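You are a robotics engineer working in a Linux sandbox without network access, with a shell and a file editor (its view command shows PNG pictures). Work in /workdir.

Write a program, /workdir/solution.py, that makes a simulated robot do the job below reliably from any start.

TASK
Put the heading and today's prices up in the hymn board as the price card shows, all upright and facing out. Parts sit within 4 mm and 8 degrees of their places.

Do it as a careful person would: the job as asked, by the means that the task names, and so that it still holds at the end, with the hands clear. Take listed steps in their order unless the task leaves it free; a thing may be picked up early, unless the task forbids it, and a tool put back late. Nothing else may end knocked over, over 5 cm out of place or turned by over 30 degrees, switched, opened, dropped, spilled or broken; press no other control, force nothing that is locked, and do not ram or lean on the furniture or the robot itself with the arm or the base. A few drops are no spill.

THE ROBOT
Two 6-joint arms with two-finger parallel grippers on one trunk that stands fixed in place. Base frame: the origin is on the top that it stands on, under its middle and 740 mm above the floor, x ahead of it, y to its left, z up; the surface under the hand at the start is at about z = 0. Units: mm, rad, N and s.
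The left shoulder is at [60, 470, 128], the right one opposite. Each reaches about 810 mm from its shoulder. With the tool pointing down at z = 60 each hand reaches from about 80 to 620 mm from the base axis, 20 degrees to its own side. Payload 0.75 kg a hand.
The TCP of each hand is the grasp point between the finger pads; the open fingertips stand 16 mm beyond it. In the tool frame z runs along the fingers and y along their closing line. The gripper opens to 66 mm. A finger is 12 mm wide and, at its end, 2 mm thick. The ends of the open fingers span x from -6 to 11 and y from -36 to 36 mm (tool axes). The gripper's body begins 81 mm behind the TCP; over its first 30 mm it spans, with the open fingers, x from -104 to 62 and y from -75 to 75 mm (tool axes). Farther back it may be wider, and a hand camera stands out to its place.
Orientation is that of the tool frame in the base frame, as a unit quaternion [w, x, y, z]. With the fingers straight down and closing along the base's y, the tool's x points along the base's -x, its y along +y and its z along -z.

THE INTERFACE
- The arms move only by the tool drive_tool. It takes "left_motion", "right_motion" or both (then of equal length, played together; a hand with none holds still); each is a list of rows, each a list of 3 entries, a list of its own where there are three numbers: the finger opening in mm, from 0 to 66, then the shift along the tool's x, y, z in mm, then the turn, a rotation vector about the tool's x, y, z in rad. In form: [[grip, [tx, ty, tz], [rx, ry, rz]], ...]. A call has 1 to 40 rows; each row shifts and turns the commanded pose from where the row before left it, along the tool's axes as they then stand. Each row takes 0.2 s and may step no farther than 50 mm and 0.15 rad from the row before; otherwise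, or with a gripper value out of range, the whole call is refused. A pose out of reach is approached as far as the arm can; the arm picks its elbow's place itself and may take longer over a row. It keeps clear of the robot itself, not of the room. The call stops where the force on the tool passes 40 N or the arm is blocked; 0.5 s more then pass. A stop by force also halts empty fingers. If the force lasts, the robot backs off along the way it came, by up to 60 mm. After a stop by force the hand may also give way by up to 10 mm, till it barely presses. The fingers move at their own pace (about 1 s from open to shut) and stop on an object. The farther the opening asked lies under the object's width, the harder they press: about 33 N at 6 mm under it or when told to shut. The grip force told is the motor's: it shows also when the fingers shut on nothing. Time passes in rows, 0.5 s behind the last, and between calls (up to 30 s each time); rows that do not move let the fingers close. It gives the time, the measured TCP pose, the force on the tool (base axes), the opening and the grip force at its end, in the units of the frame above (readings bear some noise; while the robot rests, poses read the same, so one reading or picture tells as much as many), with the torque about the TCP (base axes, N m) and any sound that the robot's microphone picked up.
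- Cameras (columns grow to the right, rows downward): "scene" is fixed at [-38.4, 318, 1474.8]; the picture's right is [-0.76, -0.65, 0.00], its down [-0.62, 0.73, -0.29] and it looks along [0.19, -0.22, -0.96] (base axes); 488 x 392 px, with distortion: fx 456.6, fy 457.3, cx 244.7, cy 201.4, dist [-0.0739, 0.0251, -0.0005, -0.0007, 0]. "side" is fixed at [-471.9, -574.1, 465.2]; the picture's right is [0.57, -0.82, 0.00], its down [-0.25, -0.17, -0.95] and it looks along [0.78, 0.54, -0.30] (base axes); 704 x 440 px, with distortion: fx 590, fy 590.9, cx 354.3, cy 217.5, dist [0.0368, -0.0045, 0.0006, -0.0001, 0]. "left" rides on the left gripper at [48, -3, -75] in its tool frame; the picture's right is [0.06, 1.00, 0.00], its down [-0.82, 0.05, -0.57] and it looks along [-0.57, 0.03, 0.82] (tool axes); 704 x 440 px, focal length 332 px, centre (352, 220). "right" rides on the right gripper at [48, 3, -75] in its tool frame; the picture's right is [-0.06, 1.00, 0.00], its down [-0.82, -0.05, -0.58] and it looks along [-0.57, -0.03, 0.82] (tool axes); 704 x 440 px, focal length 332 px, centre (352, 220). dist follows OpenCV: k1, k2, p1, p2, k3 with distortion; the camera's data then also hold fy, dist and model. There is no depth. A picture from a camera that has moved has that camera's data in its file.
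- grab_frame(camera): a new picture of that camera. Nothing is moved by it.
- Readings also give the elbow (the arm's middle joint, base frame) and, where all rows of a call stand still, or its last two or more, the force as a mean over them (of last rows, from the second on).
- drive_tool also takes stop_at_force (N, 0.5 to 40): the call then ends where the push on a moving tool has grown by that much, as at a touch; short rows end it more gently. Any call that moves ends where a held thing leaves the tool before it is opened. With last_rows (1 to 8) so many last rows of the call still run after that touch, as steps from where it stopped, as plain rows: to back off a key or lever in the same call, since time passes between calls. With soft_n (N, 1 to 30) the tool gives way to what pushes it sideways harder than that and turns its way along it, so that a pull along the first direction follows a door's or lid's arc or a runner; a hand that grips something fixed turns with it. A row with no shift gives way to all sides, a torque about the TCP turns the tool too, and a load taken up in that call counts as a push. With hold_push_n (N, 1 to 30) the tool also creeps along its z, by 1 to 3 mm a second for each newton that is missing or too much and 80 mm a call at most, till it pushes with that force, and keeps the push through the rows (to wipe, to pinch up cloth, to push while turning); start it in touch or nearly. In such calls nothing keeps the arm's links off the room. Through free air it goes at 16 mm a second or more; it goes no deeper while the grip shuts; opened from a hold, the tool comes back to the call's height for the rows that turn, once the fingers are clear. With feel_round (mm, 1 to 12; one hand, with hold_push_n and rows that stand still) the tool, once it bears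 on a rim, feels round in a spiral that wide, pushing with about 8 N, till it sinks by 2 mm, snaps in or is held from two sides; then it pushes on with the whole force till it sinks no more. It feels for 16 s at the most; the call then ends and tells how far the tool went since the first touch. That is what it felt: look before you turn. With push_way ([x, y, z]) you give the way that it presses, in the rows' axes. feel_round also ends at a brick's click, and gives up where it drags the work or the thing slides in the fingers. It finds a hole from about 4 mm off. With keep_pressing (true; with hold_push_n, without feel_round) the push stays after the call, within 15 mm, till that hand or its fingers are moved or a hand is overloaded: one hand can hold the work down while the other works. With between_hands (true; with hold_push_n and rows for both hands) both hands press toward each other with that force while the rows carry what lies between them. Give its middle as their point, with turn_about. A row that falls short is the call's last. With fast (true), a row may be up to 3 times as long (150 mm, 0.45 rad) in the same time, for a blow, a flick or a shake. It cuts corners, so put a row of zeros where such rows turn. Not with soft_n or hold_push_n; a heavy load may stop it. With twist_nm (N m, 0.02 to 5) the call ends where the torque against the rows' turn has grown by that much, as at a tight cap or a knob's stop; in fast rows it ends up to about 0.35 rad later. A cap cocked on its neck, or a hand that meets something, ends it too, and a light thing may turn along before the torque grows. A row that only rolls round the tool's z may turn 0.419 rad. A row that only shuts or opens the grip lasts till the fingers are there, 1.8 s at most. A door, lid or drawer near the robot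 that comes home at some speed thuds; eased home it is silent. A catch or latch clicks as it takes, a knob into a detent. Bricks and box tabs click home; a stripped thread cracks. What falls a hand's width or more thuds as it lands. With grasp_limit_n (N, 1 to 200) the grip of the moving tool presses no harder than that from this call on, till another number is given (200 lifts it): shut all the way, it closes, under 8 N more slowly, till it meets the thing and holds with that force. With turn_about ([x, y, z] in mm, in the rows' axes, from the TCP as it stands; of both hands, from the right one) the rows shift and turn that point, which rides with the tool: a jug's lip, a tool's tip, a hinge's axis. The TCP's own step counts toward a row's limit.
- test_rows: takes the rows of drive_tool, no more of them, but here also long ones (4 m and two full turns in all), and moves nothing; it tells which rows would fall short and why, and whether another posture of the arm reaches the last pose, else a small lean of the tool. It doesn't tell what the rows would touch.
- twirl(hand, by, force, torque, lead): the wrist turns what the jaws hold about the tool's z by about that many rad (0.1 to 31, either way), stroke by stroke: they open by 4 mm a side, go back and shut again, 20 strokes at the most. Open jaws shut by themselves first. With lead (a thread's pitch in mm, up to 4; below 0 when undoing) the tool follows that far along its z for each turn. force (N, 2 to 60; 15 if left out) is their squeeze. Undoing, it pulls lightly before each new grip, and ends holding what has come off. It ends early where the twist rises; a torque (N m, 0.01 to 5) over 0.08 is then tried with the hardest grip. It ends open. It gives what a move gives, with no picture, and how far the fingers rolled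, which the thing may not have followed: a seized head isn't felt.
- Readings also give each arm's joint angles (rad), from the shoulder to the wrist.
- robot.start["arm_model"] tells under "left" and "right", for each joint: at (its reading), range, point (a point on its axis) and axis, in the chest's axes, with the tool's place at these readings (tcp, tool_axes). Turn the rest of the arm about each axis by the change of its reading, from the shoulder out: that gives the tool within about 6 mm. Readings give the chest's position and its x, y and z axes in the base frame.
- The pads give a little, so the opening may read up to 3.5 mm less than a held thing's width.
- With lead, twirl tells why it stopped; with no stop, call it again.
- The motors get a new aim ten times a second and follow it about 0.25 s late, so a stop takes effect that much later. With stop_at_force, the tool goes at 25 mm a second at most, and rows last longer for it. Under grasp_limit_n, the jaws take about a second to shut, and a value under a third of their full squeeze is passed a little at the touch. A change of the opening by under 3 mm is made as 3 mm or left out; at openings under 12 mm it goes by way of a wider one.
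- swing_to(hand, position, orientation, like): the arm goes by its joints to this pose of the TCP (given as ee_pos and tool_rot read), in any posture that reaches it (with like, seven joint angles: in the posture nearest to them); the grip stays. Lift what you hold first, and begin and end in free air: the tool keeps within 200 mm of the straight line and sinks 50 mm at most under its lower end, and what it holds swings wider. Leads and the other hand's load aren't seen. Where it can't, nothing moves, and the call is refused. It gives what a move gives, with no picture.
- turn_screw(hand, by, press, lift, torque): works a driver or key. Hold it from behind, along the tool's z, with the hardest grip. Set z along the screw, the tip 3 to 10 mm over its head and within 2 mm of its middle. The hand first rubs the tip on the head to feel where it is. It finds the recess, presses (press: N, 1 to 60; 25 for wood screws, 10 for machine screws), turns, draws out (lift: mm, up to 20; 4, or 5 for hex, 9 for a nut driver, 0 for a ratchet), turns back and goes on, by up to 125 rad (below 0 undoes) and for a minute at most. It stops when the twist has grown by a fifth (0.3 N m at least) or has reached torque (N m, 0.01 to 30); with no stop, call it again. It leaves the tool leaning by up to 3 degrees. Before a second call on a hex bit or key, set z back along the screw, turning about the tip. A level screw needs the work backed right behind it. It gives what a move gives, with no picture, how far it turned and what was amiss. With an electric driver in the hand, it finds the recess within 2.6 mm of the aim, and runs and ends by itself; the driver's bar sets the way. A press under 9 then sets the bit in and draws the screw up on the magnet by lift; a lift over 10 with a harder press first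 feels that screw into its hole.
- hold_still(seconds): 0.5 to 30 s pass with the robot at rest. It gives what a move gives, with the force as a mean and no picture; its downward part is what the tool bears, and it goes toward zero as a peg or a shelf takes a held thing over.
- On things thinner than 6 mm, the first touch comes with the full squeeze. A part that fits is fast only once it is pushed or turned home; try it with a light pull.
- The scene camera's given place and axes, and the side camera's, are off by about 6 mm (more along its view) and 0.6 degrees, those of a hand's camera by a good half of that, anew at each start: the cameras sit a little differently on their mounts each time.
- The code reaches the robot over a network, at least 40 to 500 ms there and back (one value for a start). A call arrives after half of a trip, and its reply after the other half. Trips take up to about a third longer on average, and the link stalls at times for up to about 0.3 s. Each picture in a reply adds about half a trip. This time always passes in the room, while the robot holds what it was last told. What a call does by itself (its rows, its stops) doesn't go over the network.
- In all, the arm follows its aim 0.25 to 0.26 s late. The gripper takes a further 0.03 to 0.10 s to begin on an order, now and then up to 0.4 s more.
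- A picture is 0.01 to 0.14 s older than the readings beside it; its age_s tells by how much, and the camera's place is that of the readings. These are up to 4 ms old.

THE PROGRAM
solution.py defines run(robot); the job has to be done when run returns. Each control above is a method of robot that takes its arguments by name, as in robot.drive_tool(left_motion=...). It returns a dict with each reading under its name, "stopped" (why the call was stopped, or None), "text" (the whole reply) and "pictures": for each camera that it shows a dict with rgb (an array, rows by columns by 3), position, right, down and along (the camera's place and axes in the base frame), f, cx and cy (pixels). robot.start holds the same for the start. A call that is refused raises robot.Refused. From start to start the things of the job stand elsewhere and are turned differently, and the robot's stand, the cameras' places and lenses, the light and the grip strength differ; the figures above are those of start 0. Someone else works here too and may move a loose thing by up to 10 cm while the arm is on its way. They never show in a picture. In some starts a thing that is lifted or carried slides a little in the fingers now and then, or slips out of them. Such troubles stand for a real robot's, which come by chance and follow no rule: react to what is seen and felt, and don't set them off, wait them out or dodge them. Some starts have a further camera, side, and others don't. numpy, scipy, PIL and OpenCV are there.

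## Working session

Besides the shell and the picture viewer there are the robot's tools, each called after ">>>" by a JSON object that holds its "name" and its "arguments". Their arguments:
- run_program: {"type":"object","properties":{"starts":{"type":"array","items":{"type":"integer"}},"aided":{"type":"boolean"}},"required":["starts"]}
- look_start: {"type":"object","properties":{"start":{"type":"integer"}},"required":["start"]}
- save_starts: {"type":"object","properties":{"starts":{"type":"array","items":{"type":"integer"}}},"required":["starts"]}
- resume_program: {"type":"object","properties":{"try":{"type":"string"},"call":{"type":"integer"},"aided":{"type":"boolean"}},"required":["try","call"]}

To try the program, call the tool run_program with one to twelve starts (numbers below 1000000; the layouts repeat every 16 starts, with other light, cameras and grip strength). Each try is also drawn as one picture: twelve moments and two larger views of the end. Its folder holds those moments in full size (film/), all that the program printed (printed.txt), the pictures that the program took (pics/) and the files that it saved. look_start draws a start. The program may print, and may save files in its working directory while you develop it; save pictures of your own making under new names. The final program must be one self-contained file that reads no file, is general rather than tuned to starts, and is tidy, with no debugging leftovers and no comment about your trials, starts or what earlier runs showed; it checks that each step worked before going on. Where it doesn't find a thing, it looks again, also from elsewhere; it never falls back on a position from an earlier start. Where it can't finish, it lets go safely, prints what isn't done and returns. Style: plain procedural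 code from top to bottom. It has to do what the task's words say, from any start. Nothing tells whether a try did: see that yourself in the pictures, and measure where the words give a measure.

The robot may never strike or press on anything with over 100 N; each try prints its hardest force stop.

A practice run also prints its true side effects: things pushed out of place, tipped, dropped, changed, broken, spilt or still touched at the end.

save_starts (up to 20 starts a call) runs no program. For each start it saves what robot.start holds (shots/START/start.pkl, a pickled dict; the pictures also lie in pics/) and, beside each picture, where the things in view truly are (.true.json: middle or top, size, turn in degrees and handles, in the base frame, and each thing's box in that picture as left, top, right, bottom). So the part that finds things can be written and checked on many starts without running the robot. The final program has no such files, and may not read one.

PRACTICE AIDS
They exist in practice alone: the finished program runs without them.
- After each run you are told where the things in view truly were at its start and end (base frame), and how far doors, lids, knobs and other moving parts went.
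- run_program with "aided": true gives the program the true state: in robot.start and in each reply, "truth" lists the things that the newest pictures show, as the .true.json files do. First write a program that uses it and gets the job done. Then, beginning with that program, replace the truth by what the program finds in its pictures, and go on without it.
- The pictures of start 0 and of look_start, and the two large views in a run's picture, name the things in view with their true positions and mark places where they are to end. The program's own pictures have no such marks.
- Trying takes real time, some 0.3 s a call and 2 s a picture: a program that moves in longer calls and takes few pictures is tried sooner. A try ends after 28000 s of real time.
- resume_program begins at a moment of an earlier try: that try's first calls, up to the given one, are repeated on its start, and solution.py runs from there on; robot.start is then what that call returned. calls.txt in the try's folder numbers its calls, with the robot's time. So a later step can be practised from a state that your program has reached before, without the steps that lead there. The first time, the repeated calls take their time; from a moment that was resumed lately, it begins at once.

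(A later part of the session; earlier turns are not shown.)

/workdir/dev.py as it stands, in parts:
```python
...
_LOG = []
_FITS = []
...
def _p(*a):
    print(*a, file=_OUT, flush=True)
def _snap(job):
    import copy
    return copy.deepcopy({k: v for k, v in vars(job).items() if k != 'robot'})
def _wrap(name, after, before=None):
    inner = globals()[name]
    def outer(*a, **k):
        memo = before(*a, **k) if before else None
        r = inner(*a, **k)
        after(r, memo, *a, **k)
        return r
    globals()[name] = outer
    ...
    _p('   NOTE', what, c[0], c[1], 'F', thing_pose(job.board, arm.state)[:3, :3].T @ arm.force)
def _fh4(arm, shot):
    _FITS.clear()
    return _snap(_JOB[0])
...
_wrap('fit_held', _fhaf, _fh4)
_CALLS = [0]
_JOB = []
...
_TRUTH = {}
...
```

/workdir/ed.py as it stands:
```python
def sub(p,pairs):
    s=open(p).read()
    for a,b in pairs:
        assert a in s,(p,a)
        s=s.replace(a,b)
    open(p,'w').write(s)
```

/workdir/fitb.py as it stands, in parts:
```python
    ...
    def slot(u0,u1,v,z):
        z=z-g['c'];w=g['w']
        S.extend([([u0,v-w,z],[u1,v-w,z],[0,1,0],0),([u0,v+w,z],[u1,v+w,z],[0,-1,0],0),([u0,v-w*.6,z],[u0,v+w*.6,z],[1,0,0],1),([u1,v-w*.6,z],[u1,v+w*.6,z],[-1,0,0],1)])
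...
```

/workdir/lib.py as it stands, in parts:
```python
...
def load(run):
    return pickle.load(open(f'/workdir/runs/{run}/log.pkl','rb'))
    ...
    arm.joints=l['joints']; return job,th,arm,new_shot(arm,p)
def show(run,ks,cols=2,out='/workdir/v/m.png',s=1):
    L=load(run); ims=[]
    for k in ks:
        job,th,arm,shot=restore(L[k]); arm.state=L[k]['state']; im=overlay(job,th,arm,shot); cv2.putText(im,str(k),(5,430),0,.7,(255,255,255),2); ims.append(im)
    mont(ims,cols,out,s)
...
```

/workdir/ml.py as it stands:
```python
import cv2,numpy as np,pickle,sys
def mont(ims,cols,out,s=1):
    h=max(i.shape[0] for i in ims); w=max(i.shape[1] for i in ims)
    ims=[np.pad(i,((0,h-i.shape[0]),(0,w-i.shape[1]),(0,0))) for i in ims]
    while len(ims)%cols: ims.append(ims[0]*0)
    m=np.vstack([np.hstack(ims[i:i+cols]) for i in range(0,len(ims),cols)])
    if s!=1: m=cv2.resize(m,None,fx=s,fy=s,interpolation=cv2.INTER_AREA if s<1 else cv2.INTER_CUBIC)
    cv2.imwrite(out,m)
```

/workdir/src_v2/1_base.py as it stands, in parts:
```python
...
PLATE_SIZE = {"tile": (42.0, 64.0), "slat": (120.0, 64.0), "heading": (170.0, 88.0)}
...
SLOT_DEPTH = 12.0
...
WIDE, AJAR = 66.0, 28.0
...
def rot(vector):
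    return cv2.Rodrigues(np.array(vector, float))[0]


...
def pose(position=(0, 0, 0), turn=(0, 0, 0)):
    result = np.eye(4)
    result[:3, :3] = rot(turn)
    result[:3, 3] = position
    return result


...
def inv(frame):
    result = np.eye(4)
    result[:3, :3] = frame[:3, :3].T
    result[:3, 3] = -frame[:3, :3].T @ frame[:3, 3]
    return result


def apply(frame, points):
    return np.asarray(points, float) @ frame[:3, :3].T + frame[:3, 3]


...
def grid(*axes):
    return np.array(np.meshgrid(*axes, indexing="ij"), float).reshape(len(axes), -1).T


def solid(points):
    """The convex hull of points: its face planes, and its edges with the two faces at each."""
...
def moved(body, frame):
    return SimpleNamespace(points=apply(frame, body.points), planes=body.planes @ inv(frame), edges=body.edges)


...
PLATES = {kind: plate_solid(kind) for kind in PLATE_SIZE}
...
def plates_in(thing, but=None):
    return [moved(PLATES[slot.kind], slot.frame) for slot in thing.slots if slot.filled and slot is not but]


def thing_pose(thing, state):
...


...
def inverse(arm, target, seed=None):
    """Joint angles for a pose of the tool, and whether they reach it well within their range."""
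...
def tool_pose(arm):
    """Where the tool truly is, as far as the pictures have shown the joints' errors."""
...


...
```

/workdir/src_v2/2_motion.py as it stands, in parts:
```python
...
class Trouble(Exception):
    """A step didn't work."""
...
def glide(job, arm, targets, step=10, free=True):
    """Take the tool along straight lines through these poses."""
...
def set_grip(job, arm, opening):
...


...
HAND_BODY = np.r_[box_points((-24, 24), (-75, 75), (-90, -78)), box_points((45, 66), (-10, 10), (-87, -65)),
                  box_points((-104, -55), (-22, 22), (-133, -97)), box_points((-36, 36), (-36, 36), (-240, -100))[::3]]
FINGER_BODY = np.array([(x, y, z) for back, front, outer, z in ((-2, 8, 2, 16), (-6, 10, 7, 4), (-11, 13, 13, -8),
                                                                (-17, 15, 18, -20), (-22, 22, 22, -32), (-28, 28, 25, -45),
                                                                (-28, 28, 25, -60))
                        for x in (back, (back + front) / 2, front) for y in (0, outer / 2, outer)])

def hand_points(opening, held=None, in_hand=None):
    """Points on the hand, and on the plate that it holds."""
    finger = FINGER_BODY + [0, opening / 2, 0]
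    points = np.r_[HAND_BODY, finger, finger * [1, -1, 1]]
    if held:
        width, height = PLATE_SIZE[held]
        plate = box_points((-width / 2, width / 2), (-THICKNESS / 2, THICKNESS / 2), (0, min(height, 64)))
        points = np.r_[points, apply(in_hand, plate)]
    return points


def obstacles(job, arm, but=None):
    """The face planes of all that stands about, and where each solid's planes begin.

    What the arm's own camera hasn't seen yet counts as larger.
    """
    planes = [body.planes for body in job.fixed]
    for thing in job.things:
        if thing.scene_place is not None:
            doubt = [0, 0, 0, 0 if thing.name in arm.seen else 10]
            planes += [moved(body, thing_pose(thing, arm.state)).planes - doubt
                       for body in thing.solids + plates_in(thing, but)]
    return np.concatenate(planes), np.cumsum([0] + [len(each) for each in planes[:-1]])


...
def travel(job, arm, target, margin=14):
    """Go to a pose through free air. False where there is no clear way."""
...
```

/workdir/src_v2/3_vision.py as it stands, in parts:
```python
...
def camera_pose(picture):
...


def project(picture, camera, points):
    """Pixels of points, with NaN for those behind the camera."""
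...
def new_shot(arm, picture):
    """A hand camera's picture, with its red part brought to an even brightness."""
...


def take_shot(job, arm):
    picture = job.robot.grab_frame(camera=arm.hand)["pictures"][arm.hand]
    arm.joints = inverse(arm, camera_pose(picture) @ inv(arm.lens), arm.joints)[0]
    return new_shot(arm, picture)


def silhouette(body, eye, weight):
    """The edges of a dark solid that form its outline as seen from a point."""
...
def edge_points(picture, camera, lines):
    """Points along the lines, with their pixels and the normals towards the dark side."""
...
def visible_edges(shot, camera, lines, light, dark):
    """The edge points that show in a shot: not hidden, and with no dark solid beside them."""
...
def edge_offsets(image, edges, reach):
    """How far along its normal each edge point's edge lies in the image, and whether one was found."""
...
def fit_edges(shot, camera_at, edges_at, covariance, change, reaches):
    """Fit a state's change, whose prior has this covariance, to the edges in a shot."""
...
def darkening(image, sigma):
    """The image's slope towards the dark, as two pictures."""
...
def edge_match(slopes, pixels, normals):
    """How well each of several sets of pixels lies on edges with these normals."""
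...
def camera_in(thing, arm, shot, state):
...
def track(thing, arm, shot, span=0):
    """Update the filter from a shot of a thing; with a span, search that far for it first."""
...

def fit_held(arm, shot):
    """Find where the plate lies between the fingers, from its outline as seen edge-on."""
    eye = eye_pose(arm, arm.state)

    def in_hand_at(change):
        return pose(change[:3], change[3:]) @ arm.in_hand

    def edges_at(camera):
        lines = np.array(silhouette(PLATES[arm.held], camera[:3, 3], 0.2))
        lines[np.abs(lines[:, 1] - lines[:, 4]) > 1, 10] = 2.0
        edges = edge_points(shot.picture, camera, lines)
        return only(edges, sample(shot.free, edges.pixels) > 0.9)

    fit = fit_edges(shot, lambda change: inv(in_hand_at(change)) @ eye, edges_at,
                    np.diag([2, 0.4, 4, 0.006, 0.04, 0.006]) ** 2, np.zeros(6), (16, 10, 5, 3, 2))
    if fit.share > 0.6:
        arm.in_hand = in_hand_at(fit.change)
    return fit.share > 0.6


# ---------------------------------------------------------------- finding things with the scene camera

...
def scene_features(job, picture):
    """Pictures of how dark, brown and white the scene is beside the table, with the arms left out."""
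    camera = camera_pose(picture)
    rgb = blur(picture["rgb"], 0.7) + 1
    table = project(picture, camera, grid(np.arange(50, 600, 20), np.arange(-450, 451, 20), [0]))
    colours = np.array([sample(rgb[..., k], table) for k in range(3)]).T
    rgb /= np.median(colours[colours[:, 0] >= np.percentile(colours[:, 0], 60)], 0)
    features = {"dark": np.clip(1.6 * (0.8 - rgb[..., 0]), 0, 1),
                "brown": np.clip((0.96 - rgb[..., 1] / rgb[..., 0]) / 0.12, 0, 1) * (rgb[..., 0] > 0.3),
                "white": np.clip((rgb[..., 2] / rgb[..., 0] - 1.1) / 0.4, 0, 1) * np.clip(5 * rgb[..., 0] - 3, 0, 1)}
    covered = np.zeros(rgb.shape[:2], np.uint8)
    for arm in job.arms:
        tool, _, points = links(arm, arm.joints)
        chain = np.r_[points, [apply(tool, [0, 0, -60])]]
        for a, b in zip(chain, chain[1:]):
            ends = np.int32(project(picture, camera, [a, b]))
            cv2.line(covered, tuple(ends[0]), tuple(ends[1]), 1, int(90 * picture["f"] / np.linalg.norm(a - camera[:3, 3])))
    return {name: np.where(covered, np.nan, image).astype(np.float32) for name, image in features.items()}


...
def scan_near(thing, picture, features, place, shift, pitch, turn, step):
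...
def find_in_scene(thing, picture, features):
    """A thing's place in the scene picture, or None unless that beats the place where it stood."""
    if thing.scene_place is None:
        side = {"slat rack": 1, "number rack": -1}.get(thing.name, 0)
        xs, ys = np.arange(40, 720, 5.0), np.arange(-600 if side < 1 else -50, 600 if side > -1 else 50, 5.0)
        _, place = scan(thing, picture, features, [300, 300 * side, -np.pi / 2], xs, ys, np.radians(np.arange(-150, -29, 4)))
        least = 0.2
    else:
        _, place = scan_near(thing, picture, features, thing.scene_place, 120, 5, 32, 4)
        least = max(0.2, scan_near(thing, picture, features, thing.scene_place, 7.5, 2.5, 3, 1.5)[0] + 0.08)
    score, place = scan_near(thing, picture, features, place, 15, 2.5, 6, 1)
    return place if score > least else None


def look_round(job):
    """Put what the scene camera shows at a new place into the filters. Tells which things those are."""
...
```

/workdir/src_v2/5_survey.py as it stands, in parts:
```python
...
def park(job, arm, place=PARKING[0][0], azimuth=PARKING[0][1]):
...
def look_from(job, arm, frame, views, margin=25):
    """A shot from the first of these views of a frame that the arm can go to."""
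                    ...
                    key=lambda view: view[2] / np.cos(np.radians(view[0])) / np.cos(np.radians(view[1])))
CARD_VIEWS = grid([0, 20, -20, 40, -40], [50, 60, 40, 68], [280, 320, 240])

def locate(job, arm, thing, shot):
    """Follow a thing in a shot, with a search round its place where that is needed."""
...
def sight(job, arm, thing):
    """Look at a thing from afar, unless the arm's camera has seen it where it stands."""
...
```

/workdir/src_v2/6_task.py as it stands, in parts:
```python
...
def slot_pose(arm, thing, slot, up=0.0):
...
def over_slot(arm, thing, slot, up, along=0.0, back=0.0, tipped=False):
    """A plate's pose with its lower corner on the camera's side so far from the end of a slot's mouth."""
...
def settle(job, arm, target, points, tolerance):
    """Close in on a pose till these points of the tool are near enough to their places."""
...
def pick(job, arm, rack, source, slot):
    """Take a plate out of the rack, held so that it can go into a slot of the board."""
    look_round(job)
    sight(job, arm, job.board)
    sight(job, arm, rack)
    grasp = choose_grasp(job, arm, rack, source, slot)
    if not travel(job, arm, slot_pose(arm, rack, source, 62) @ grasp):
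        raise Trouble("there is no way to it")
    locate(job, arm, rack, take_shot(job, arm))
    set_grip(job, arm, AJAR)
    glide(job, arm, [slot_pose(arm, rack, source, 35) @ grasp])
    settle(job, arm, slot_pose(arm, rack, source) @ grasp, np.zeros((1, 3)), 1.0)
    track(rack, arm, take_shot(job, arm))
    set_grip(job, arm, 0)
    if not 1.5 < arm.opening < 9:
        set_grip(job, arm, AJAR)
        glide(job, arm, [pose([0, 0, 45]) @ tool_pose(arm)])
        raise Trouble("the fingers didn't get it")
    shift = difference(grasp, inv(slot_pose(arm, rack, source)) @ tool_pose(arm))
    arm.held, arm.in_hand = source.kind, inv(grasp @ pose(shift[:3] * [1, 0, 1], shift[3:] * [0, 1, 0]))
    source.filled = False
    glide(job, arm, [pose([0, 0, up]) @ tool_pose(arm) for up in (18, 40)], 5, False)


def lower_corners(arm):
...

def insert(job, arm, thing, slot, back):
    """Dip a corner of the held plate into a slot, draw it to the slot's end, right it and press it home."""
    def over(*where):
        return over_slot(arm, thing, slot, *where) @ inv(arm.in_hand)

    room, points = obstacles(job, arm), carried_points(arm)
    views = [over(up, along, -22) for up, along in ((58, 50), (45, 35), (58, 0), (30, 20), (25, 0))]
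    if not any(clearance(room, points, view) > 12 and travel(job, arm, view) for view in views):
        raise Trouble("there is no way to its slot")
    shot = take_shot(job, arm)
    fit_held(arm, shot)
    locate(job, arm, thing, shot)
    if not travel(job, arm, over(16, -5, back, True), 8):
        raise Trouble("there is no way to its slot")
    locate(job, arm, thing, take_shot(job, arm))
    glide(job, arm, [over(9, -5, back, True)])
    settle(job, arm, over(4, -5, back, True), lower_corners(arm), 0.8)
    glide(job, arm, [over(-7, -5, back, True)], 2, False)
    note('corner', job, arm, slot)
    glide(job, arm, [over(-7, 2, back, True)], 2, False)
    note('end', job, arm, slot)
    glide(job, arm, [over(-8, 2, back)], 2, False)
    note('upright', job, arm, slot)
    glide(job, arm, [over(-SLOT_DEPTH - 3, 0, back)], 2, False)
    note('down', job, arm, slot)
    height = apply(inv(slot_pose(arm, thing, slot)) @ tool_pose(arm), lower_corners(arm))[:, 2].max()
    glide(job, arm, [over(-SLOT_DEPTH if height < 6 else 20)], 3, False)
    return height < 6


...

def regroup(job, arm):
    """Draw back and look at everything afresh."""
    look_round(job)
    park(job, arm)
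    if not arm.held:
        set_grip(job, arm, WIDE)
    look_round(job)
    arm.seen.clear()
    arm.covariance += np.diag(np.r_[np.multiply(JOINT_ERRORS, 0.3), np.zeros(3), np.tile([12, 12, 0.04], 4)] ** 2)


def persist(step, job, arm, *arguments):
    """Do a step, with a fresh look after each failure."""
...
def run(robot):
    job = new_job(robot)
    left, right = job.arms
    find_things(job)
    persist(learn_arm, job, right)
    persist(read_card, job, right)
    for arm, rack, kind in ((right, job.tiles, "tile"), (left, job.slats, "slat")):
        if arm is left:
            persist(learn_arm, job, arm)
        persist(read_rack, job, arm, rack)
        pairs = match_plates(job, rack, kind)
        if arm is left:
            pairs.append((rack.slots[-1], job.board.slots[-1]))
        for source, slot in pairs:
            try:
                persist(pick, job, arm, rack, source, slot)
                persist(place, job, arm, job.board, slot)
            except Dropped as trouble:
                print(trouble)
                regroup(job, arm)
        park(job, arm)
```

```bash
cd /workdir && cat > e3.py <<'E'
from ed import sub
import re
sub('src/3_vision.py',[
('''    picture = job.robot.grab_frame(camera=arm.hand)["pictures"][arm.hand]
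    arm.joints = inverse(arm, camera_pose(picture) @ inv(arm.lens), arm.joints)[0]
    return new_shot(arm, picture)
''','''    return new_shot(arm, job.robot.grab_frame(camera=arm.hand)["pictures"][arm.hand])


def mask_out(shot, camera, points):
    """Leave what lies within these points' outline out of a shot."""
    pixels = project(shot.picture, camera, points)
    outline = cv2.convexHull(np.int32(np.rint(pixels[np.isfinite(pixels[:, 0])])))
    shot.free = cv2.fillConvexPoly(shot.free.copy(), outline, 0)
'''),
('''scan_near(thing, picture, features, thing.scene_place, 7.5, 2.5, 3, 1.5)[0] + 0.08)''','''scan_near(thing, picture, features, thing.scene_place, 7.5, 2.5, 3, 1.5)[0]) + 0.15'''),
('least = max(0.2, scan_near','least = max(0.15, scan_near'),
])
s=open('src/3_vision.py').read()
a=s.index('def fit_held'); b=s.index('# ---------------------------------------------------------------- finding things with the scene')
s=s[:a]+'''def find_plate(thing, kind, shot, camera, expected, others):
    """The pose of a plate near the expected one, from its outline as seen from the front, or None."""
    def edges_at(seen_from):
        to_plate = seen_from @ inv(camera)
        return visible_edges(shot, seen_from, silhouette(PLATES[kind], seen_from[:3, 3], 0.3),
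                             [moved(body, to_plate) for body in thing.solids], [moved(body, to_plate) for body in others])

    def plate_at(change):
        return expected @ pose(change[:3], change[3:])

    seen_from = inv(expected) @ camera
    edges = edge_points(shot.picture, seen_from, silhouette(PLATES[kind], seen_from[:3, 3], 1))
    slopes = [slope * shot.free for slope in darkening(shot.red, 1.5)]
    steps, turns = np.arange(-24, 24.1, 1.5), np.radians(np.arange(-21, 21.1, 1.5))
    shifts = grid(steps, [0], steps)
    match = np.array([edge_match(slopes, project(shot.picture, seen_from, edges.points @ rot([0, turn, 0]).T + shifts[:, None]),
                                 edges.normals) for turn in turns])
    cube = match.reshape(len(turns), len(steps), len(steps))
    peaks = np.flatnonzero(cube == maximum_filter(cube, 3))
    starts = [np.zeros(6)] + [np.r_[shifts[k % len(shifts)], 0, turns[k // len(shifts)], 0]
                              for k in peaks[np.argsort(-match.ravel()[peaks])[:6]]]
    fits = [fit_edges(shot, lambda change: inv(plate_at(change)) @ camera, edges_at,
                      np.diag([10, 0.1, 10, 0.002, 0.15, 0.002]) ** 2, start, (4, 3, 2)) for start in starts]
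    fit = max(fits, key=lambda fit: fit.count * fit.share)
    return plate_at(fit.change) if fit.share > 0.6 else None


'''+s[b:]
open('src/3_vision.py','w').write(s)
sub('src/2_motion.py',[
('''def hand_points(opening, held=None, in_hand=None):
    """Points on the hand, and on the plate that it holds."""
    finger = FINGER_BODY + [0, opening / 2, 0]
    points = np.r_[HAND_BODY, finger, finger * [1, -1, 1]]
''','''def hand_parts(opening):
    finger = FINGER_BODY + [0, opening / 2, 0]
    return [HAND_BODY, finger, finger * [1, -1, 1]]


def hand_points(opening, held=None, in_hand=None):
    """Points on the hand, and on the plate that it holds."""
    points = np.concatenate(hand_parts(opening))
'''),
('''    planes = [body.planes for body in job.fixed]
''','''    other = other_arm(job, arm)
    planes = [body.planes for body in job.fixed] + [moved(HAND_BOX, tool_pose(other)).planes]
'''),
('''

def hand_parts''','''HAND_BOX = solid(np.r_[grid([-115, 75], [-85, 85], [-250, -70]), grid([-25, 25], [-55, 55], [25])])


def other_arm(job, arm):
    return job.arms[arm is job.arms[0]]


def hand_parts'''),
])
s=open('src/6_task.py').read()
a=s.index('def insert'); b=s.index('def regroup')
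s=s[:a]+'''def watch_slot(job, watcher, slot):
    """Set the free hand's camera on a slot of the board."""
    sight(job, watcher, job.board)
    views = [(-watcher.side * azimuth, elevation, distance) for azimuth, elevation, distance in WATCH_VIEWS]
    locate(job, watcher, job.board, look_from(job, watcher, slot_pose(watcher, job.board, slot, 55), views))


def watch_plate(job, arm, slot, expected):
    """Where the other hand's camera sees the plate for a slot, in the board's frame."""
    watcher = other_arm(job, arm)
    shot = take_shot(job, watcher)
    camera = camera_in(job.board, watcher, shot, watcher.state)
    tool = inv(thing_pose(job.board, arm.state)) @ tool_pose(arm)
    for part in hand_parts(arm.opening):
        mask_out(shot, camera, apply(tool, part))
    return find_plate(job.board, slot.kind, shot, camera, expected, plates_in(job.board, slot))


def watch_held(job, arm, slot):
    """Find how the plate lies in the fingers."""
    tool = inv(thing_pose(job.board, arm.state)) @ tool_pose(arm)
    plate = watch_plate(job, arm, slot, tool @ arm.in_hand)
    if plate is not None:
        arm.in_hand = inv(tool) @ plate
    return plate is not None


def insert(job, arm, thing, slot, back):
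    """Dip a corner of the held plate into a slot, draw it to the slot's end, right it and press it home."""
    def over(*where):
        return over_slot(arm, thing, slot, *where) @ inv(arm.in_hand)

    if not travel(job, arm, over(32, 0, -8)):
        raise Trouble("there is no way to its slot")
    locate(job, arm, thing, take_shot(job, arm))
    watch_held(job, arm, slot)
    glide(job, arm, [over(12, -5, back, True)])
    locate(job, arm, thing, take_shot(job, arm))
    settle(job, arm, over(4, -5, back, True), lower_corners(arm), 0.8)
    glide(job, arm, [over(-7, -5, back, True)], 2, False)
    note('corner', job, arm, slot)
    glide(job, arm, [over(-7, 2, back, True)], 2, False)
    note('end', job, arm, slot)
    glide(job, arm, [over(-8, 2, back)], 2, False)
    note('upright', job, arm, slot)
    glide(job, arm, [over(-SLOT_DEPTH - 3, 0, back)], 2, False)
    note('down', job, arm, slot)
    height = apply(inv(slot_pose(arm, thing, slot)) @ tool_pose(arm), lower_corners(arm))[:, 2].max()
    glide(job, arm, [over(-SLOT_DEPTH if height < 6 else 20)], 3, False)
    watch_plate(job, arm, slot, inv(thing_pose(job.board, arm.state)) @ tool_pose(arm) @ arm.in_hand)
    return height < 6


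def note(*a):
    pass


def let_go(job, arm):
    arm.held = None
    set_grip(job, arm, AJAR)
    glide(job, arm, [pose([0, 0, 45]) @ tool_pose(arm)])
    set_grip(job, arm, WIDE)


def place(job, arm, thing, slot):
    """Stand the held plate in a slot."""
    look_round(job)
    sight(job, arm, thing)
    watch_slot(job, other_arm(job, arm), slot)
    if not any(insert(job, arm, thing, slot, back) for back in (0, 0, 1.2, -1.2)):
        raise Trouble("it doesn't go into its slot")
    slot.filled = True
    let_go(job, arm)
    watch_plate(job, arm, slot, slot.frame)


'''+s[b:]
s=s.replace('''    locate(job, arm, rack, take_shot(job, arm))
    set_grip(job, arm, AJAR)
''','''    if not track(rack, arm, take_shot(job, arm)):
        frame = slot_pose(arm, rack, source, 30)
        locate(job, arm, rack, look_from(job, arm, frame, grid([0, -30, 30, -60, 60], [60, 70], [220, 260])))
        if not travel(job, arm, slot_pose(arm, rack, source, 62) @ grasp):
            raise Trouble("there is no way to it")
    set_grip(job, arm, AJAR)
''')
s=s.replace('''    persist(learn_arm, job, right)
    persist(read_card, job, right)
''','''    for arm in job.arms:
        persist(learn_arm, job, arm)
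        park(job, arm)
    persist(read_card, job, right)
''').replace('''        if arm is left:
            persist(learn_arm, job, arm)
''','').replace('''        park(job, arm)
    persist(read_card''','''        if arm is left:
            park(job, arm)
    persist(read_card''').replace('''                regroup(job, arm)
        park(job, arm)
''','''                regroup(job, arm)
        for each in job.arms:
            park(job, each)
''')
open('src/6_task.py','w').write(s)
sub('src/5_survey.py',[('CARD_VIEWS = ','''WATCH_VIEWS = sorted(grid([25, 35, 45, 55, 65], [25, 35, 45, 55], [300, 340]).tolist(),
                     key=lambda view: view[2] ** 2 / np.cos(np.radians(view[0])) / np.cos(np.radians(view[1])))
CARD_VIEWS = ''')])
s=open('dev.py').read()
a=s.index('def _fh4'); b=s.index('_CALLS = [0]')
s=s[:a]+'''def _fh4(*a):
    _FITS.clear()
    return _snap(_JOB[0])
def _true_plate(expected, kind):
    T = _TRUTH.get('now') or []
    b = [t for t in T if t['name'] == 'hymn board']
    if b: _TRUTH['board'] = b[0]
    b = _TRUTH.get('board')
    if not b: return ''
    B = pose([*b['centre'][:2], 0], [0, 0, np.radians(b['yaw'])])
    est = apply(expected, [0, 0, PLATE_SIZE[kind][1] / 2])
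    d, k = min((np.linalg.norm(apply(inv(B), t['centre']) - est), k) for k, t in enumerate(T))
    return '%s true-est %s tilt %s/%.1f' % (T[k]['name'], apply(inv(B), T[k]['centre']) - est, T[k].get('tilt'), np.degrees(np.arccos(expected[2, 2]))) if d < 30 else 'not seen'
def _fhaf(r, m, thing, kind, shot, camera, expected, others):
    f = max(_FITS, key=lambda e: e.count * e.share); job = _JOB[0]
    ok, enc = cv2.imencode('.png', shot.picture['rgb'])
    _p('  plate#%d' % len(_LOG), r is not None, 'share %.2f n %d' % (f.share, f.count), f.change[:3], np.degrees(f.change[3:]), _true_plate(expected if r is None else r, kind))
    _LOG.append(dict(before=m, thing=-1, kind=kind, camera=camera, expected=expected, others=others, found=r, free=cv2.imencode('.png', np.uint8(shot.free))[1], png=enc, picture={k: v for k, v in shot.picture.items() if k != 'rgb'}, truth=_TRUTH.get('now')))
_wrap('find_plate', _fhaf, _fh4)
'''+s[b:]
open('dev.py','w').write(s)
E
python e3.py && sh mk.sh && tail -32 src/6_task.py
```

```text
        try:
            return step(job, arm, *arguments)
        except Trouble as trouble:
            if not tries_left or isinstance(trouble, Dropped):
                raise
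            print(f"{step.__name__}: {trouble}; looking again")
            regroup(job, arm)


def run(robot):
    job = new_job(robot)
    left, right = job.arms
    find_things(job)
    for arm in job.arms:
        persist(learn_arm, job, arm)
        if arm is left:
            park(job, arm)
    persist(read_card, job, right)
    for arm, rack, kind in ((right, job.tiles, "tile"), (left, job.slats, "slat")):
        persist(read_rack, job, arm, rack)
        pairs = match_plates(job, rack, kind)
        if arm is left:
            pairs.append((rack.slots[-1], job.board.slots[-1]))
        for source, slot in pairs:
            try:
                persist(pick, job, arm, rack, source, slot)
                persist(place, job, arm, job.board, slot)
            except Dropped as trouble:
                print(trouble)
                regroup(job, arm)
        for each in job.arms:
            park(job, each)
```

>>> {"name": "run_program", "arguments": {"starts": [5,7,3,4], "aided": true}}

```text
start 5: the program ran to its end; ended at 809 s after 444 calls; force stops 0; side effects: none; picture: runs/012_start5/film.png
truly, at the start (base frame, mm): hymn board middle [243.0, 95.0, 111.0], turned -99.0 degrees; heading board middle [407.0, 433.0, 50.0], turned -83.0 degrees; tea slat middle [357.0, 427.0, 38.0], turned -83.0 degrees; number eight tile middle [318.0, -141.0, 38.0], turned -64.0 degrees; number zero tile middle [291.0, -222.0, 38.0], turned -64.0 degrees; coffee slat middle [208.0, 407.0, 38.0], turned -83.0 degrees; number nine tile middle [264.0, -302.0, 38.0], turned -64.0 degrees; number five tile middle [345.0, -195.0, 38.0], turned -64.0 degrees; doughnut slat middle [308.0, 420.0, 38.0], turned -83.0 degrees; number six tile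 middle [265.0, -168.0, 38.0], turned -64.0 degrees; number five tile middle [211.0, -194.0, 38.0], turned -64.0 degrees; number three tile middle [237.0, -248.0, 38.0], turned -64.0 degrees; number rack middle [291.0, -222.0, 9.0], turned -64.0 degrees; number two tile middle [371.0, -249.0, 38.0], turned -64.0 degrees; number seven tile middle [318.0, -276.0, 38.0], turned -64.0 degrees; cocoa slat middle [258.0, 414.0, 38.0], turned -83.0 degrees
truly, at the end (base frame, mm): hymn board middle [243.0, 95.0, 111.0], turned -99.0 degrees; heading board middle [317.0, 84.0, 212.0], turned -99.0 degrees; tea slat middle [279.0, 162.0, 148.0], turned -99.0 degrees; number eight tile middle [264.0, 65.0, 154.0], turned -100.0 degrees; number zero tile middle [255.0, 15.0, 148.0], turned -100.0 degrees; coffee slat middle [230.0, 171.0, 96.0], turned -100.0 degrees; number nine tile middle [215.0, 74.0, 96.0], turned -99.0 degrees; number five tile middle [157.0, 32.0, 44.0], turned -99.0 degrees; doughnut slat middle [180.0, 178.0, 44.0], turned -99.0 degrees; number six tile middle [164.0, 82.0, 44.0], turned -99.0 degrees; number five tile middle [205.0, 23.0, 96.0], turned -99.0 degrees; number three tile middle [243.0, -246.0, 38.0], turned -64.0 degrees; cocoa slat middle [257.0, 414.0, 38.0], turned -83.0 degrees; number rack middle [298.0, -220.0, 9.0], turned -64.0 degrees; number seven tile middle [324.0, -274.0, 38.0], turned -65.0 degrees; number two tile middle [378.0, -248.0, 38.0], turned -65.0 degrees

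start 7: the program ran to its end; ended at 597 s after 356 calls; force stops 0; side effects: none; picture: runs/012_start7/film.png
truly, at the start (base frame, mm): hymn board middle [188.0, 108.0, 111.0], turned -83.0 degrees; heading board middle [407.0, 448.0, 50.0], turned -77.0 degrees; tea slat middle [358.0, 437.0, 38.0], turned -77.0 degrees; number eight tile middle [285.0, -169.0, 38.0], turned -113.0 degrees; number zero tile middle [206.0, -201.0, 38.0], turned -113.0 degrees; coffee slat middle [212.0, 404.0, 38.0], turned -77.0 degrees; number nine tile middle [127.0, -233.0, 38.0], turned -113.0 degrees; number five tile middle [261.0, -225.0, 38.0], turned -113.0 degrees; doughnut slat middle [309.0, 426.0, 38.0], turned -77.0 degrees; number six tile middle [229.0, -146.0, 38.0], turned -113.0 degrees; number five tile middle [174.0, -122.0, 38.0], turned -113.0 degrees; cocoa slat middle [261.0, 415.0, 38.0], turned -77.0 degrees; slat rack middle [309.0, 426.0, 9.0], turned -77.0 degrees; number two tile middle [238.0, -280.0, 38.0], turned -113.0 degrees; price card middle [523.0, -288.0, 133.0], turned -77.0 degrees; number seven tile middle [183.0, -256.0, 38.0], turned -113.0 degrees
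truly, at the end (base frame, mm): hymn board middle [188.0, 108.0, 111.0], turned -83.0 degrees; heading board middle [263.0, 116.0, 212.0], turned -83.0 degrees; tea slat middle [204.0, 182.0, 148.0], turned -83.0 degrees; number eight tile middle [216.0, 86.0, 148.0], turned -83.0 degrees; number zero tile middle [223.0, 34.0, 148.0], turned -83.0 degrees; coffee slat middle [155.0, 176.0, 96.0], turned -83.0 degrees; number nine tile middle [166.0, 81.0, 96.0], turned -83.0 degrees; number five tile middle [173.0, 29.0, 96.0], turned -83.0 degrees; doughnut slat middle [105.0, 171.0, 44.0], turned -83.0 degrees; number six tile middle [117.0, 74.0, 44.0], turned -83.0 degrees; number five tile middle [123.0, 23.0, 44.0], turned -83.0 degrees; number three tile middle [148.0, -178.0, 38.0], turned -113.0 degrees; number seven tile middle [180.0, -257.0, 38.0], turned -113.0 degrees; number two tile middle [236.0, -280.0, 38.0], turned -113.0 degrees; number rack middle [203.0, -202.0, 9.0], turned -113.0 degrees; cocoa slat middle [260.0, 415.0, 38.0], turned -77.0 degrees

start 3: the program ran to its end; ended at 557 s after 328 calls; force stops 0; side effects: slat tea is still touched; picture: runs/012_start3/film.png
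truly, at the start (base frame, mm): hymn board middle [338.0, 60.0, 111.0], turned -88.0 degrees; heading board middle [403.0, 341.0, 50.0], turned -107.0 degrees; tea slat middle [355.0, 355.0, 38.0], turned -107.0 degrees; number eight tile middle [329.0, -175.0, 38.0], turned -68.0 degrees; number zero tile middle [295.0, -252.0, 38.0], turned -68.0 degrees; coffee slat middle [212.0, 399.0, 38.0], turned -107.0 degrees; number nine tile middle [261.0, -330.0, 38.0], turned -68.0 degrees; number five tile middle [351.0, -230.0, 38.0], turned -68.0 degrees; doughnut slat middle [307.0, 370.0, 38.0], turned -107.0 degrees; number six tile middle [273.0, -197.0, 38.0], turned -68.0 degrees; number five tile middle [217.0, -219.0, 38.0], turned -68.0 degrees; number three tile middle [239.0, -274.0, 38.0], turned -68.0 degrees; number rack middle [295.0, -252.0, 9.0], turned -68.0 degrees; number two tile middle [373.0, -286.0, 38.0], turned -68.0 degrees; number seven tile middle [317.0, -308.0, 38.0], turned -68.0 degrees; cocoa slat middle [259.0, 385.0, 38.0], turned -107.0 degrees
truly, at the end (base frame, mm): hymn board middle [239.0, 74.0, 111.0], turned -88.0 degrees; heading board middle [403.0, 341.0, 50.0], turned -107.0 degrees; tea slat middle [255.0, 147.0, 193.0], turned -88.0 degrees; number eight tile middle [265.0, 50.0, 148.0], turned -88.0 degrees; number zero tile middle [267.0, -3.0, 148.0], turned -88.0 degrees; coffee slat middle [211.0, 145.0, 96.0], turned -88.0 degrees; number nine tile middle [215.0, 49.0, 96.0], turned -88.0 degrees; number five tile middle [217.0, -4.0, 96.0], turned -88.0 degrees; doughnut slat middle [162.0, 144.0, 44.0], turned -88.0 degrees; number six tile middle [165.0, 47.0, 44.0], turned -88.0 degrees; number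 five tile middle [167.0, -5.0, 44.0], turned -88.0 degrees; cocoa slat middle [259.0, 385.0, 38.0], turned -107.0 degrees; slat rack middle [307.0, 370.0, 9.0], turned -107.0 degrees; number rack middle [295.0, -253.0, 9.0], turned -69.0 degrees
learn_arm: the board has been moved; looking again
place: the hymn board isn't where it was; looking again
oup
    park(job, arm)
    ~~~~^^^^^^^^^^
  File "solution.py", line 997, in park
    raise Trouble(f"the {arm.hand} arm has no clear way back")
<run_path>.Trouble: the left arm has no clear way back

start 4: the program ran to its end; ended at 671 s after 373 calls; force stops 0; side effects: none; picture: runs/012_start4/film.png
truly, at the start (base frame, mm): hymn board middle [325.0, 55.0, 111.0], turned -86.0 degrees; heading board middle [381.0, 348.0, 50.0], turned -92.0 degrees; tea slat middle [332.0, 350.0, 38.0], turned -92.0 degrees; number eight tile middle [314.0, -237.0, 38.0], turned -115.0 degrees; number zero tile middle [234.0, -265.0, 38.0], turned -115.0 degrees; coffee slat middle [182.0, 355.0, 38.0], turned -92.0 degrees; number nine tile middle [154.0, -294.0, 38.0], turned -115.0 degrees; number five tile middle [288.0, -291.0, 38.0], turned -115.0 degrees; doughnut slat middle [282.0, 351.0, 38.0], turned -92.0 degrees; number six tile middle [260.0, -211.0, 38.0], turned -115.0 degrees; number five tile middle [206.0, -185.0, 38.0], turned -115.0 degrees; number three tile middle [180.0, -240.0, 38.0], turned -115.0 degrees; number rack middle [234.0, -265.0, 9.0], turned -115.0 degrees; number seven tile middle [208.0, -319.0, 38.0], turned -115.0 degrees; number two tile middle [263.0, -345.0, 38.0], turned -115.0 degrees; price card middle [577.0, -282.0, 133.0], turned -87.0 degrees
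truly, at the end (base frame, mm): hymn board middle [325.0, 55.0, 111.0], turned -86.0 degrees; heading board middle [400.0, 60.0, 212.0], turned -86.0 degrees; tea slat middle [344.0, 128.0, 148.0], turned -86.0 degrees; number eight tile middle [352.0, 32.0, 148.0], turned -86.0 degrees; number zero tile middle [355.0, -19.0, 148.0], turned -85.0 degrees; coffee slat middle [294.0, 124.0, 96.0], turned -86.0 degrees; number nine tile middle [302.0, 28.0, 96.0], turned -86.0 degrees; number five tile middle [306.0, -24.0, 96.0], turned -86.0 degrees; doughnut slat middle [245.0, 121.0, 44.0], turned -86.0 degrees; number six tile middle [252.0, 24.0, 44.0], turned -85.0 degrees; number five tile middle [255.0, -28.0, 44.0], turned -86.0 degrees; number three tile middle [181.0, -241.0, 38.0], turned -115.0 degrees; number seven tile middle [210.0, -320.0, 38.0], turned -115.0 degrees; cocoa slat middle [231.0, 353.0, 38.0], turned -92.0 degrees; number rack middle [235.0, -266.0, 9.0], turned -115.0 degrees; number two tile middle [264.0, -346.0, 38.0], turned -115.0 degrees
```

```bash
cd /workdir && for s in 5 7 3 4; do echo "#### $s"; grep -E "NOTE|PLATE|plate#|PRINT|MOVED|False" runs/012_start$s/dev.txt | cut -c1-150 | awk '!/NOTE/{print; next} {sub(/ F .*/,""); sub(/ *NOTE /,""); printf "%s | ", $0; if ($1=="down") print ""}' ; done | cut -c1-200 | sed 's/  */ /g' > v/o.txt; sed -n '1,60p' v/o.txt
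```

```text
#### 5
 track#2 left hymn board 60 False share 1.00 n 1005 sur 6.6 at [-216.5 -44.4 255.1] jump [0. 0. 0.] [0. 0. 0.]
== PLATE tile [-60. 0.] -> [ 25. -75. 12.] tilt 10 call 36
 plate#16 True share 0.98 n 45 [-0.6 0. 0.1] [-0. 0. 0.] number six tile true-est [-0.6 0. 2.3] tilt 0/0.2
corner [-5.8 -1.1 -6.7] [-5.1 -1. 0.6] | end [-0.1 -1.2 -6. ] [ 0.6 -1.1 1.7] | upright [ 0.7 -0.8 -7.1] [ 0.7 -0.7 -6.8] | down [ -0.7 -1. -14.3] [ -0.7 -0.9 -14.2] | 
 plate#18 True share 0.85 n 35 [ 0.2 0. 12.3] [0. 0.2 0. ] number six tile true-est [-1.4 -0.1 -9.9] tilt 0/0.2
 plate#19 True share 0.95 n 36 [ 1.4 0. -3.4] [0. 0.1 0. ] number six tile true-est [-1.3 -1. 3.4] tilt 0/0.1
== PLATE tile [ 0. 60.] -> [ 77. -75. 12.] tilt 0 call 73
 plate#24 True share 0.94 n 45 [-0.8 0. -5.5] [ 0. -1.7 0. ] number five tile true-est [ 0.5 -0.6 2.5] tilt 2/1.9
corner [-5.3 0.1 -5.5] [-4.6 0.1 1.9] | end [-2.3 -0.4 -5.6] [-1.6 -0.5 2.2] | upright [-1. -0.7 -5.9] [-1. -0.5 -5.6] | down [ -1.6 -0.5 -12.6] [ -1.6 -0.6 -12.4] | 
 plate#26 True share 0.70 n 26 [ -1.5 -0. -21.2] [-0. 0.1 0. ] number five tile true-est [ 2.3 -0.5 23.9] tilt 0/0.3
 plate#27 True share 0.80 n 20 [-4. 0. -6.7] [0. 0.4 0. ] number five tile true-est [ 2.6 -1.1 6.7] tilt 0/0.4
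== PLATE tile [ 60. -60.] -> [ 25. -25. 64.] tilt 20 call 105
 plate#32 True share 0.89 n 42 [ 0.1 0. -5.3] [-0. 1.2 0. ] number nine tile true-est [-1.5 -0.2 1.6] tilt 1/1.1
corner [-5.8 -0.9 -5.2] [-5.1 -1. 2.1] | end [ 0.2 -0.1 -3.4] [ 0.9 -0.2 4.3] | upright [ 1.1 -0.7 -7.4] [ 1.1 -0.6 -7.4] | down [ 0.7 -0.8 -13.6] [ 0.7 -0.8 -13.6] | 
 plate#34 True share 0.69 n 29 [ 0.8 0. 12.4] [-0. -0.6 0. ] number nine tile true-est [ -2.1 0.4 -10.8] tilt 0/0.6
 plate#35 True share 0.76 n 29 [ 2.6 0. -4.5] [0. 0.4 0. ] number nine tile true-est [-2.6 0.6 4.5] tilt 0/0.4
== PLATE tile [-60. -60.] -> [ 77. -25. 64.] tilt 0 call 139
 plate#40 True share 0.70 n 33 [-1.2 0. -4.3] [-0. 0.1 0. ] number five tile true-est [ 1. -0.3 5.9] tilt 1/0.5
corner [-7.1 0.7 -3.4] [-6.4 0.7 4.3] | end [-0.7 0.9 -4.5] [0. 1. 3.1] | upright [-0.6 0.2 -6.3] [-0.5 0.3 -6. ] | down [ -2. -0.6 -12.4] [ -2. -0.7 -12.2] | 
 plate#42 False share 0.50 n 13 [-1. 0. -0.] [-0. -1.3 0. ] number five tile true-est [ 0.7 -0.7 6.5] tilt 0/0.2
 plate#43 True share 0.69 n 25 [-2. 0. -7.8] [0. 0.3 0. ] number five tile true-est [ 1.9 -1.3 7.8] tilt 0/0.3
== PLATE tile [-60. 60.] -> [ 25. 25. 116.] tilt 25 call 175
 plate#48 True share 0.74 n 35 [-0.5 0. -5.5] [-0. 0.9 0. ] number eight tile true-est [-0.7 -0.4 1.4] tilt 1/1.1
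corner [-7.7 0.2 -1.9] [-7. 0.1 5.8] | end [ 0.1 0.1 -1.9] [0.8 0.1 6. ] | upright [-0.5 0.2 -0.6] [-0.4 0.2 0.1] | down [-2.1 0.6 -0.5] [-2.1 0.6 0.6] | 
 plate#50 False share 0.60 n 28 [ 2.9 0. -0.4] [-0. -2. 0.] number eight tile true-est [-0.2 -0.3 1.3] tilt 1/0.6
 plate#52 True share 0.83 n 39 [3.4 0. 0.1] [-0. -2.4 0. ] number eight tile true-est [-2.6 -0.2 1.8] tilt 1/1.6
corner [-6.6 -0.8 -1.9] [-5.9 -0.7 5.5] | end [ 1.1 -0.9 -4.6] [ 1.8 -1. 2.8] | upright [-2. -0.2 -0.4] [-2. -0.4 0.3] | down [-4.6 0.3 -0.9] [-4.6 0.2 0.2] | 
 plate#54 False share 0.60 n 28 [ 0. 0. -1.3] [ 0. -0. 0.] number eight tile true-est [-2.4 0.4 1.9] tilt 1/0.5
 plate#56 True share 0.82 n 40 [ 0.3 0. -6.9] [-0. -0.2 0. ] number eight tile true-est [-2.4 -0.3 8.5] tilt 1/0.3
corner [-7.3 -0.2 -1.2] [-6.5 -0.2 6.5] | end [-1.3 1.6 -3.7] [-0.5 1.4 4.2] | upright [-0.5 -1.1 -3.6] [-0.5 -1.1 -3.4] | down [-5.2 0.5 -7.5] [-5.2 0.5 -6.8] | 
 plate#58 False share 0.55 n 17 [ 0.1 0. -0. ] [-0. 0.2 0. ] number eight tile true-est [-1.9 0.1 8.6] tilt 1/0.8
 plate#59 True share 0.62 n 26 [-2.1 -0. 2.4] [ 0. 17.6 -0. ] number eight tile true-est [-2.1 0.1 4.1] tilt 20/17.6
== PLATE tile [0. 0.] -> [ 77. 25. 116.] tilt 15 call 241
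 plate#64 False share 0.51 n 24 [-1.3 -0. -4.1] [-0. 0.2 0. ] number zero tile true-est [-0.6 0.1 1.7] tilt 0/0.3
corner [-6.9 1.4 -0.6] [-6.2 1.6 7.3] | end [-0.5 5.7 0.2] [0.4 6.1 8.6] | upright [-1. 4.5 0.1] [-1. 4.6 1.2] | down [-4.8 4.1 -0.6] [-4.7 4.3 1. ] | 
 plate#66 True share 0.80 n 33 [-0.9 0. -2.5] [ 0. -1. 0.] number zero tile true-est [ 1.5 -0.8 4.9] tilt 2/0.6
 plate#68 False share 0.43 n 21 [-0.7 0. -8.5] [-0. -1. 0.] number zero tile true-est [-0.2 -0.4 1.7] tilt 2/0.6
corner [-7. -0.1 -4.6] [-6.3 0.1 3.1] | end [-1.3 3.9 -0.2] [-0.5 4.3 8.2] | upright [-1.8 3.1 0.3] [-1.8 3.3 1.4] | down [-3.5 3.1 -0.3] [-3.5 3.4 1. ] | 
 plate#70 True share 0.72 n 29 [-0.6 0. -2.9] [-0. -1.3 0. ] number zero tile true-est [ 1.1 -0.6 4.3] tilt 2/1.0
 plate#72 False share 0.55 n 26 [ 0.1 -0. -6.4] [-0. -1.8 -0. ] number zero tile true-est [ 0.1 -0.7 2. ] tilt 1/0.6
corner [-8. -0.2 -3.8] [-7.2 -0.2 3.9] | end [-1. 0.1 -3.1] [-0.2 0.1 4.8] | upright [-1.4 0. -5.4] [-1.4 -0.1 -4.9] | down [-2.4 0.1 -9.2] [-2.4 0.1 -8.7] | 
 plate#74 False share 0.37 n 9 [-18.6 0. 8.2] [-0. -1.8 0. ] number zero tile true-est [ 0. -0.2 -2. ] tilt 3/0.7
 plate#75 True share 0.72 n 26 [-1.4 0. -7.7] [0. 0.7 0. ] number zero tile true-est [ 1.2 -0.6 7.7] tilt 0/0.7
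== PLATE slat [0. 0.] -> [-72. -75. 12.] tilt 0 call 317
 route False 0.0s
 route False 0.0s
 route False 0.0s
 plate#84 True share 0.75 n 59 [ 1.4 -0. -12.7] [-0. -1.7 0. ] doughnut slat true-est [-1.3 0.7 14.5] tilt 0/1.6
corner [ 5.7 -1.3 -4.8] [ 5.3 -0.7 5.6] | end [-0.9 -1.8 -6.9] [-1.3 -1.4 2.8] | upright [-0.4 0.9 -8.1] [-0.4 0.8 -7.5] | down [ 1.2 -0.4 -13.8] [ 1.2 -0.4 -13.3] | 
 plate#86 True share 0.77 n 24 [ 0.4 -0. 0.6] [0. 0.7 0. ] doughnut slat true-est [-1.4 0.2 14.7] tilt 2/0.9
 plate#87 True share 0.93 n 42 [ 1.7 -0. -14.8] [ 0. -0.4 0. ] doughnut slat true-est [-1.6 -0.2 14.9] tilt 0/0.4
== PLATE slat [ 0. -100.] -> [-72. -25. 64.] tilt 0 call 348
 route False 0.0s
 route False 0.0s
 route False 0.0s
 route False 0.0s
 route False 0.0s
 route False 0.0s
 plate#92 True share 0.82 n 62 [0.1 0. 0.8] [ 0. 0.3 -0. ] coffee slat true-est [-1. 0.7 0.6] tilt 0/0.1
```

```bash
cd /workdir && cat >> lib.py <<'E'
def plate_shot(l):
    job=SimpleNamespace(**l['before']); p=dict(l['picture'],rgb=cv2.imdecode(l['png'],1))
    shot=new_shot(job.arms[0],p); shot.free=cv2.imdecode(l['free'],0).astype(float); return job,shot
def plate_img(l,found=None,s=3,label=''):
    job,shot=plate_shot(l); P=found if found is not None else l['found'] if l['found'] is not None else l['expected']
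    cam=inv(P)@l['camera']; tp=inv(P)
    e=visible_edges(shot,cam,silhouette(PLATES[l['kind']],cam[:3,3],.3),[moved(b,tp) for b in job.board.solids],[moved(b,tp) for b in l['others']])
    im=np.uint8(255*(shot.picture['rgb'][:,:,::-1]/255)**.7); im[...,0]=np.where(shot.free<.5,np.minimum(255,im[...,0].astype(int)+40),im[...,0])
    im=cv2.resize(im,None,fx=s,fy=s,interpolation=cv2.INTER_CUBIC)
    off,f=edge_offsets(shot.red,e,2) if len(e.pixels) else ([],[])
    for x,o,ok in zip(e.pixels,off,f): cv2.circle(im,tuple(int(v) for v in((x+.5)*s-.5)*16),24,(0,255,0) if ok and abs(o)<1.5 else (0,0,255),-1,cv2.LINE_AA,4)
    c=project(shot.picture,cam,[0,0,35])*s; w={'tile':52,'slat':104,'heading':104}[l['kind']]*s; h=62*s
    im=cv2.getRectSubPix(im,(2*w,2*h),(float(c[0]),float(c[1])))
    cv2.putText(im,label,(4,18),0,.6,(255,255,0),2); return im
def plates(run,ks=None,s=2,W=1880,out='/workdir/v/m.png'):
    L=load(run); ims=[plate_img(l,s=s,label='%d%s'%(k,'' if l['found'] is not None else ' X')) for k,l in enumerate(L) if l['thing']<0 and (ks is None or k in ks)]
    rows=[[]]
    for im in ims:
        if sum(i.shape[1] for i in rows[-1])+im.shape[1]>W: rows.append([])
        rows[-1].append(im)
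    cv2.imwrite(out,np.vstack([np.pad(np.hstack(r),((0,0),(0,W-sum(i.shape[1] for i in r)),(0,0))) for r in rows]))
E
python -c "
from lib import *
plates('012_start5')"
```

```text
(no output)
```

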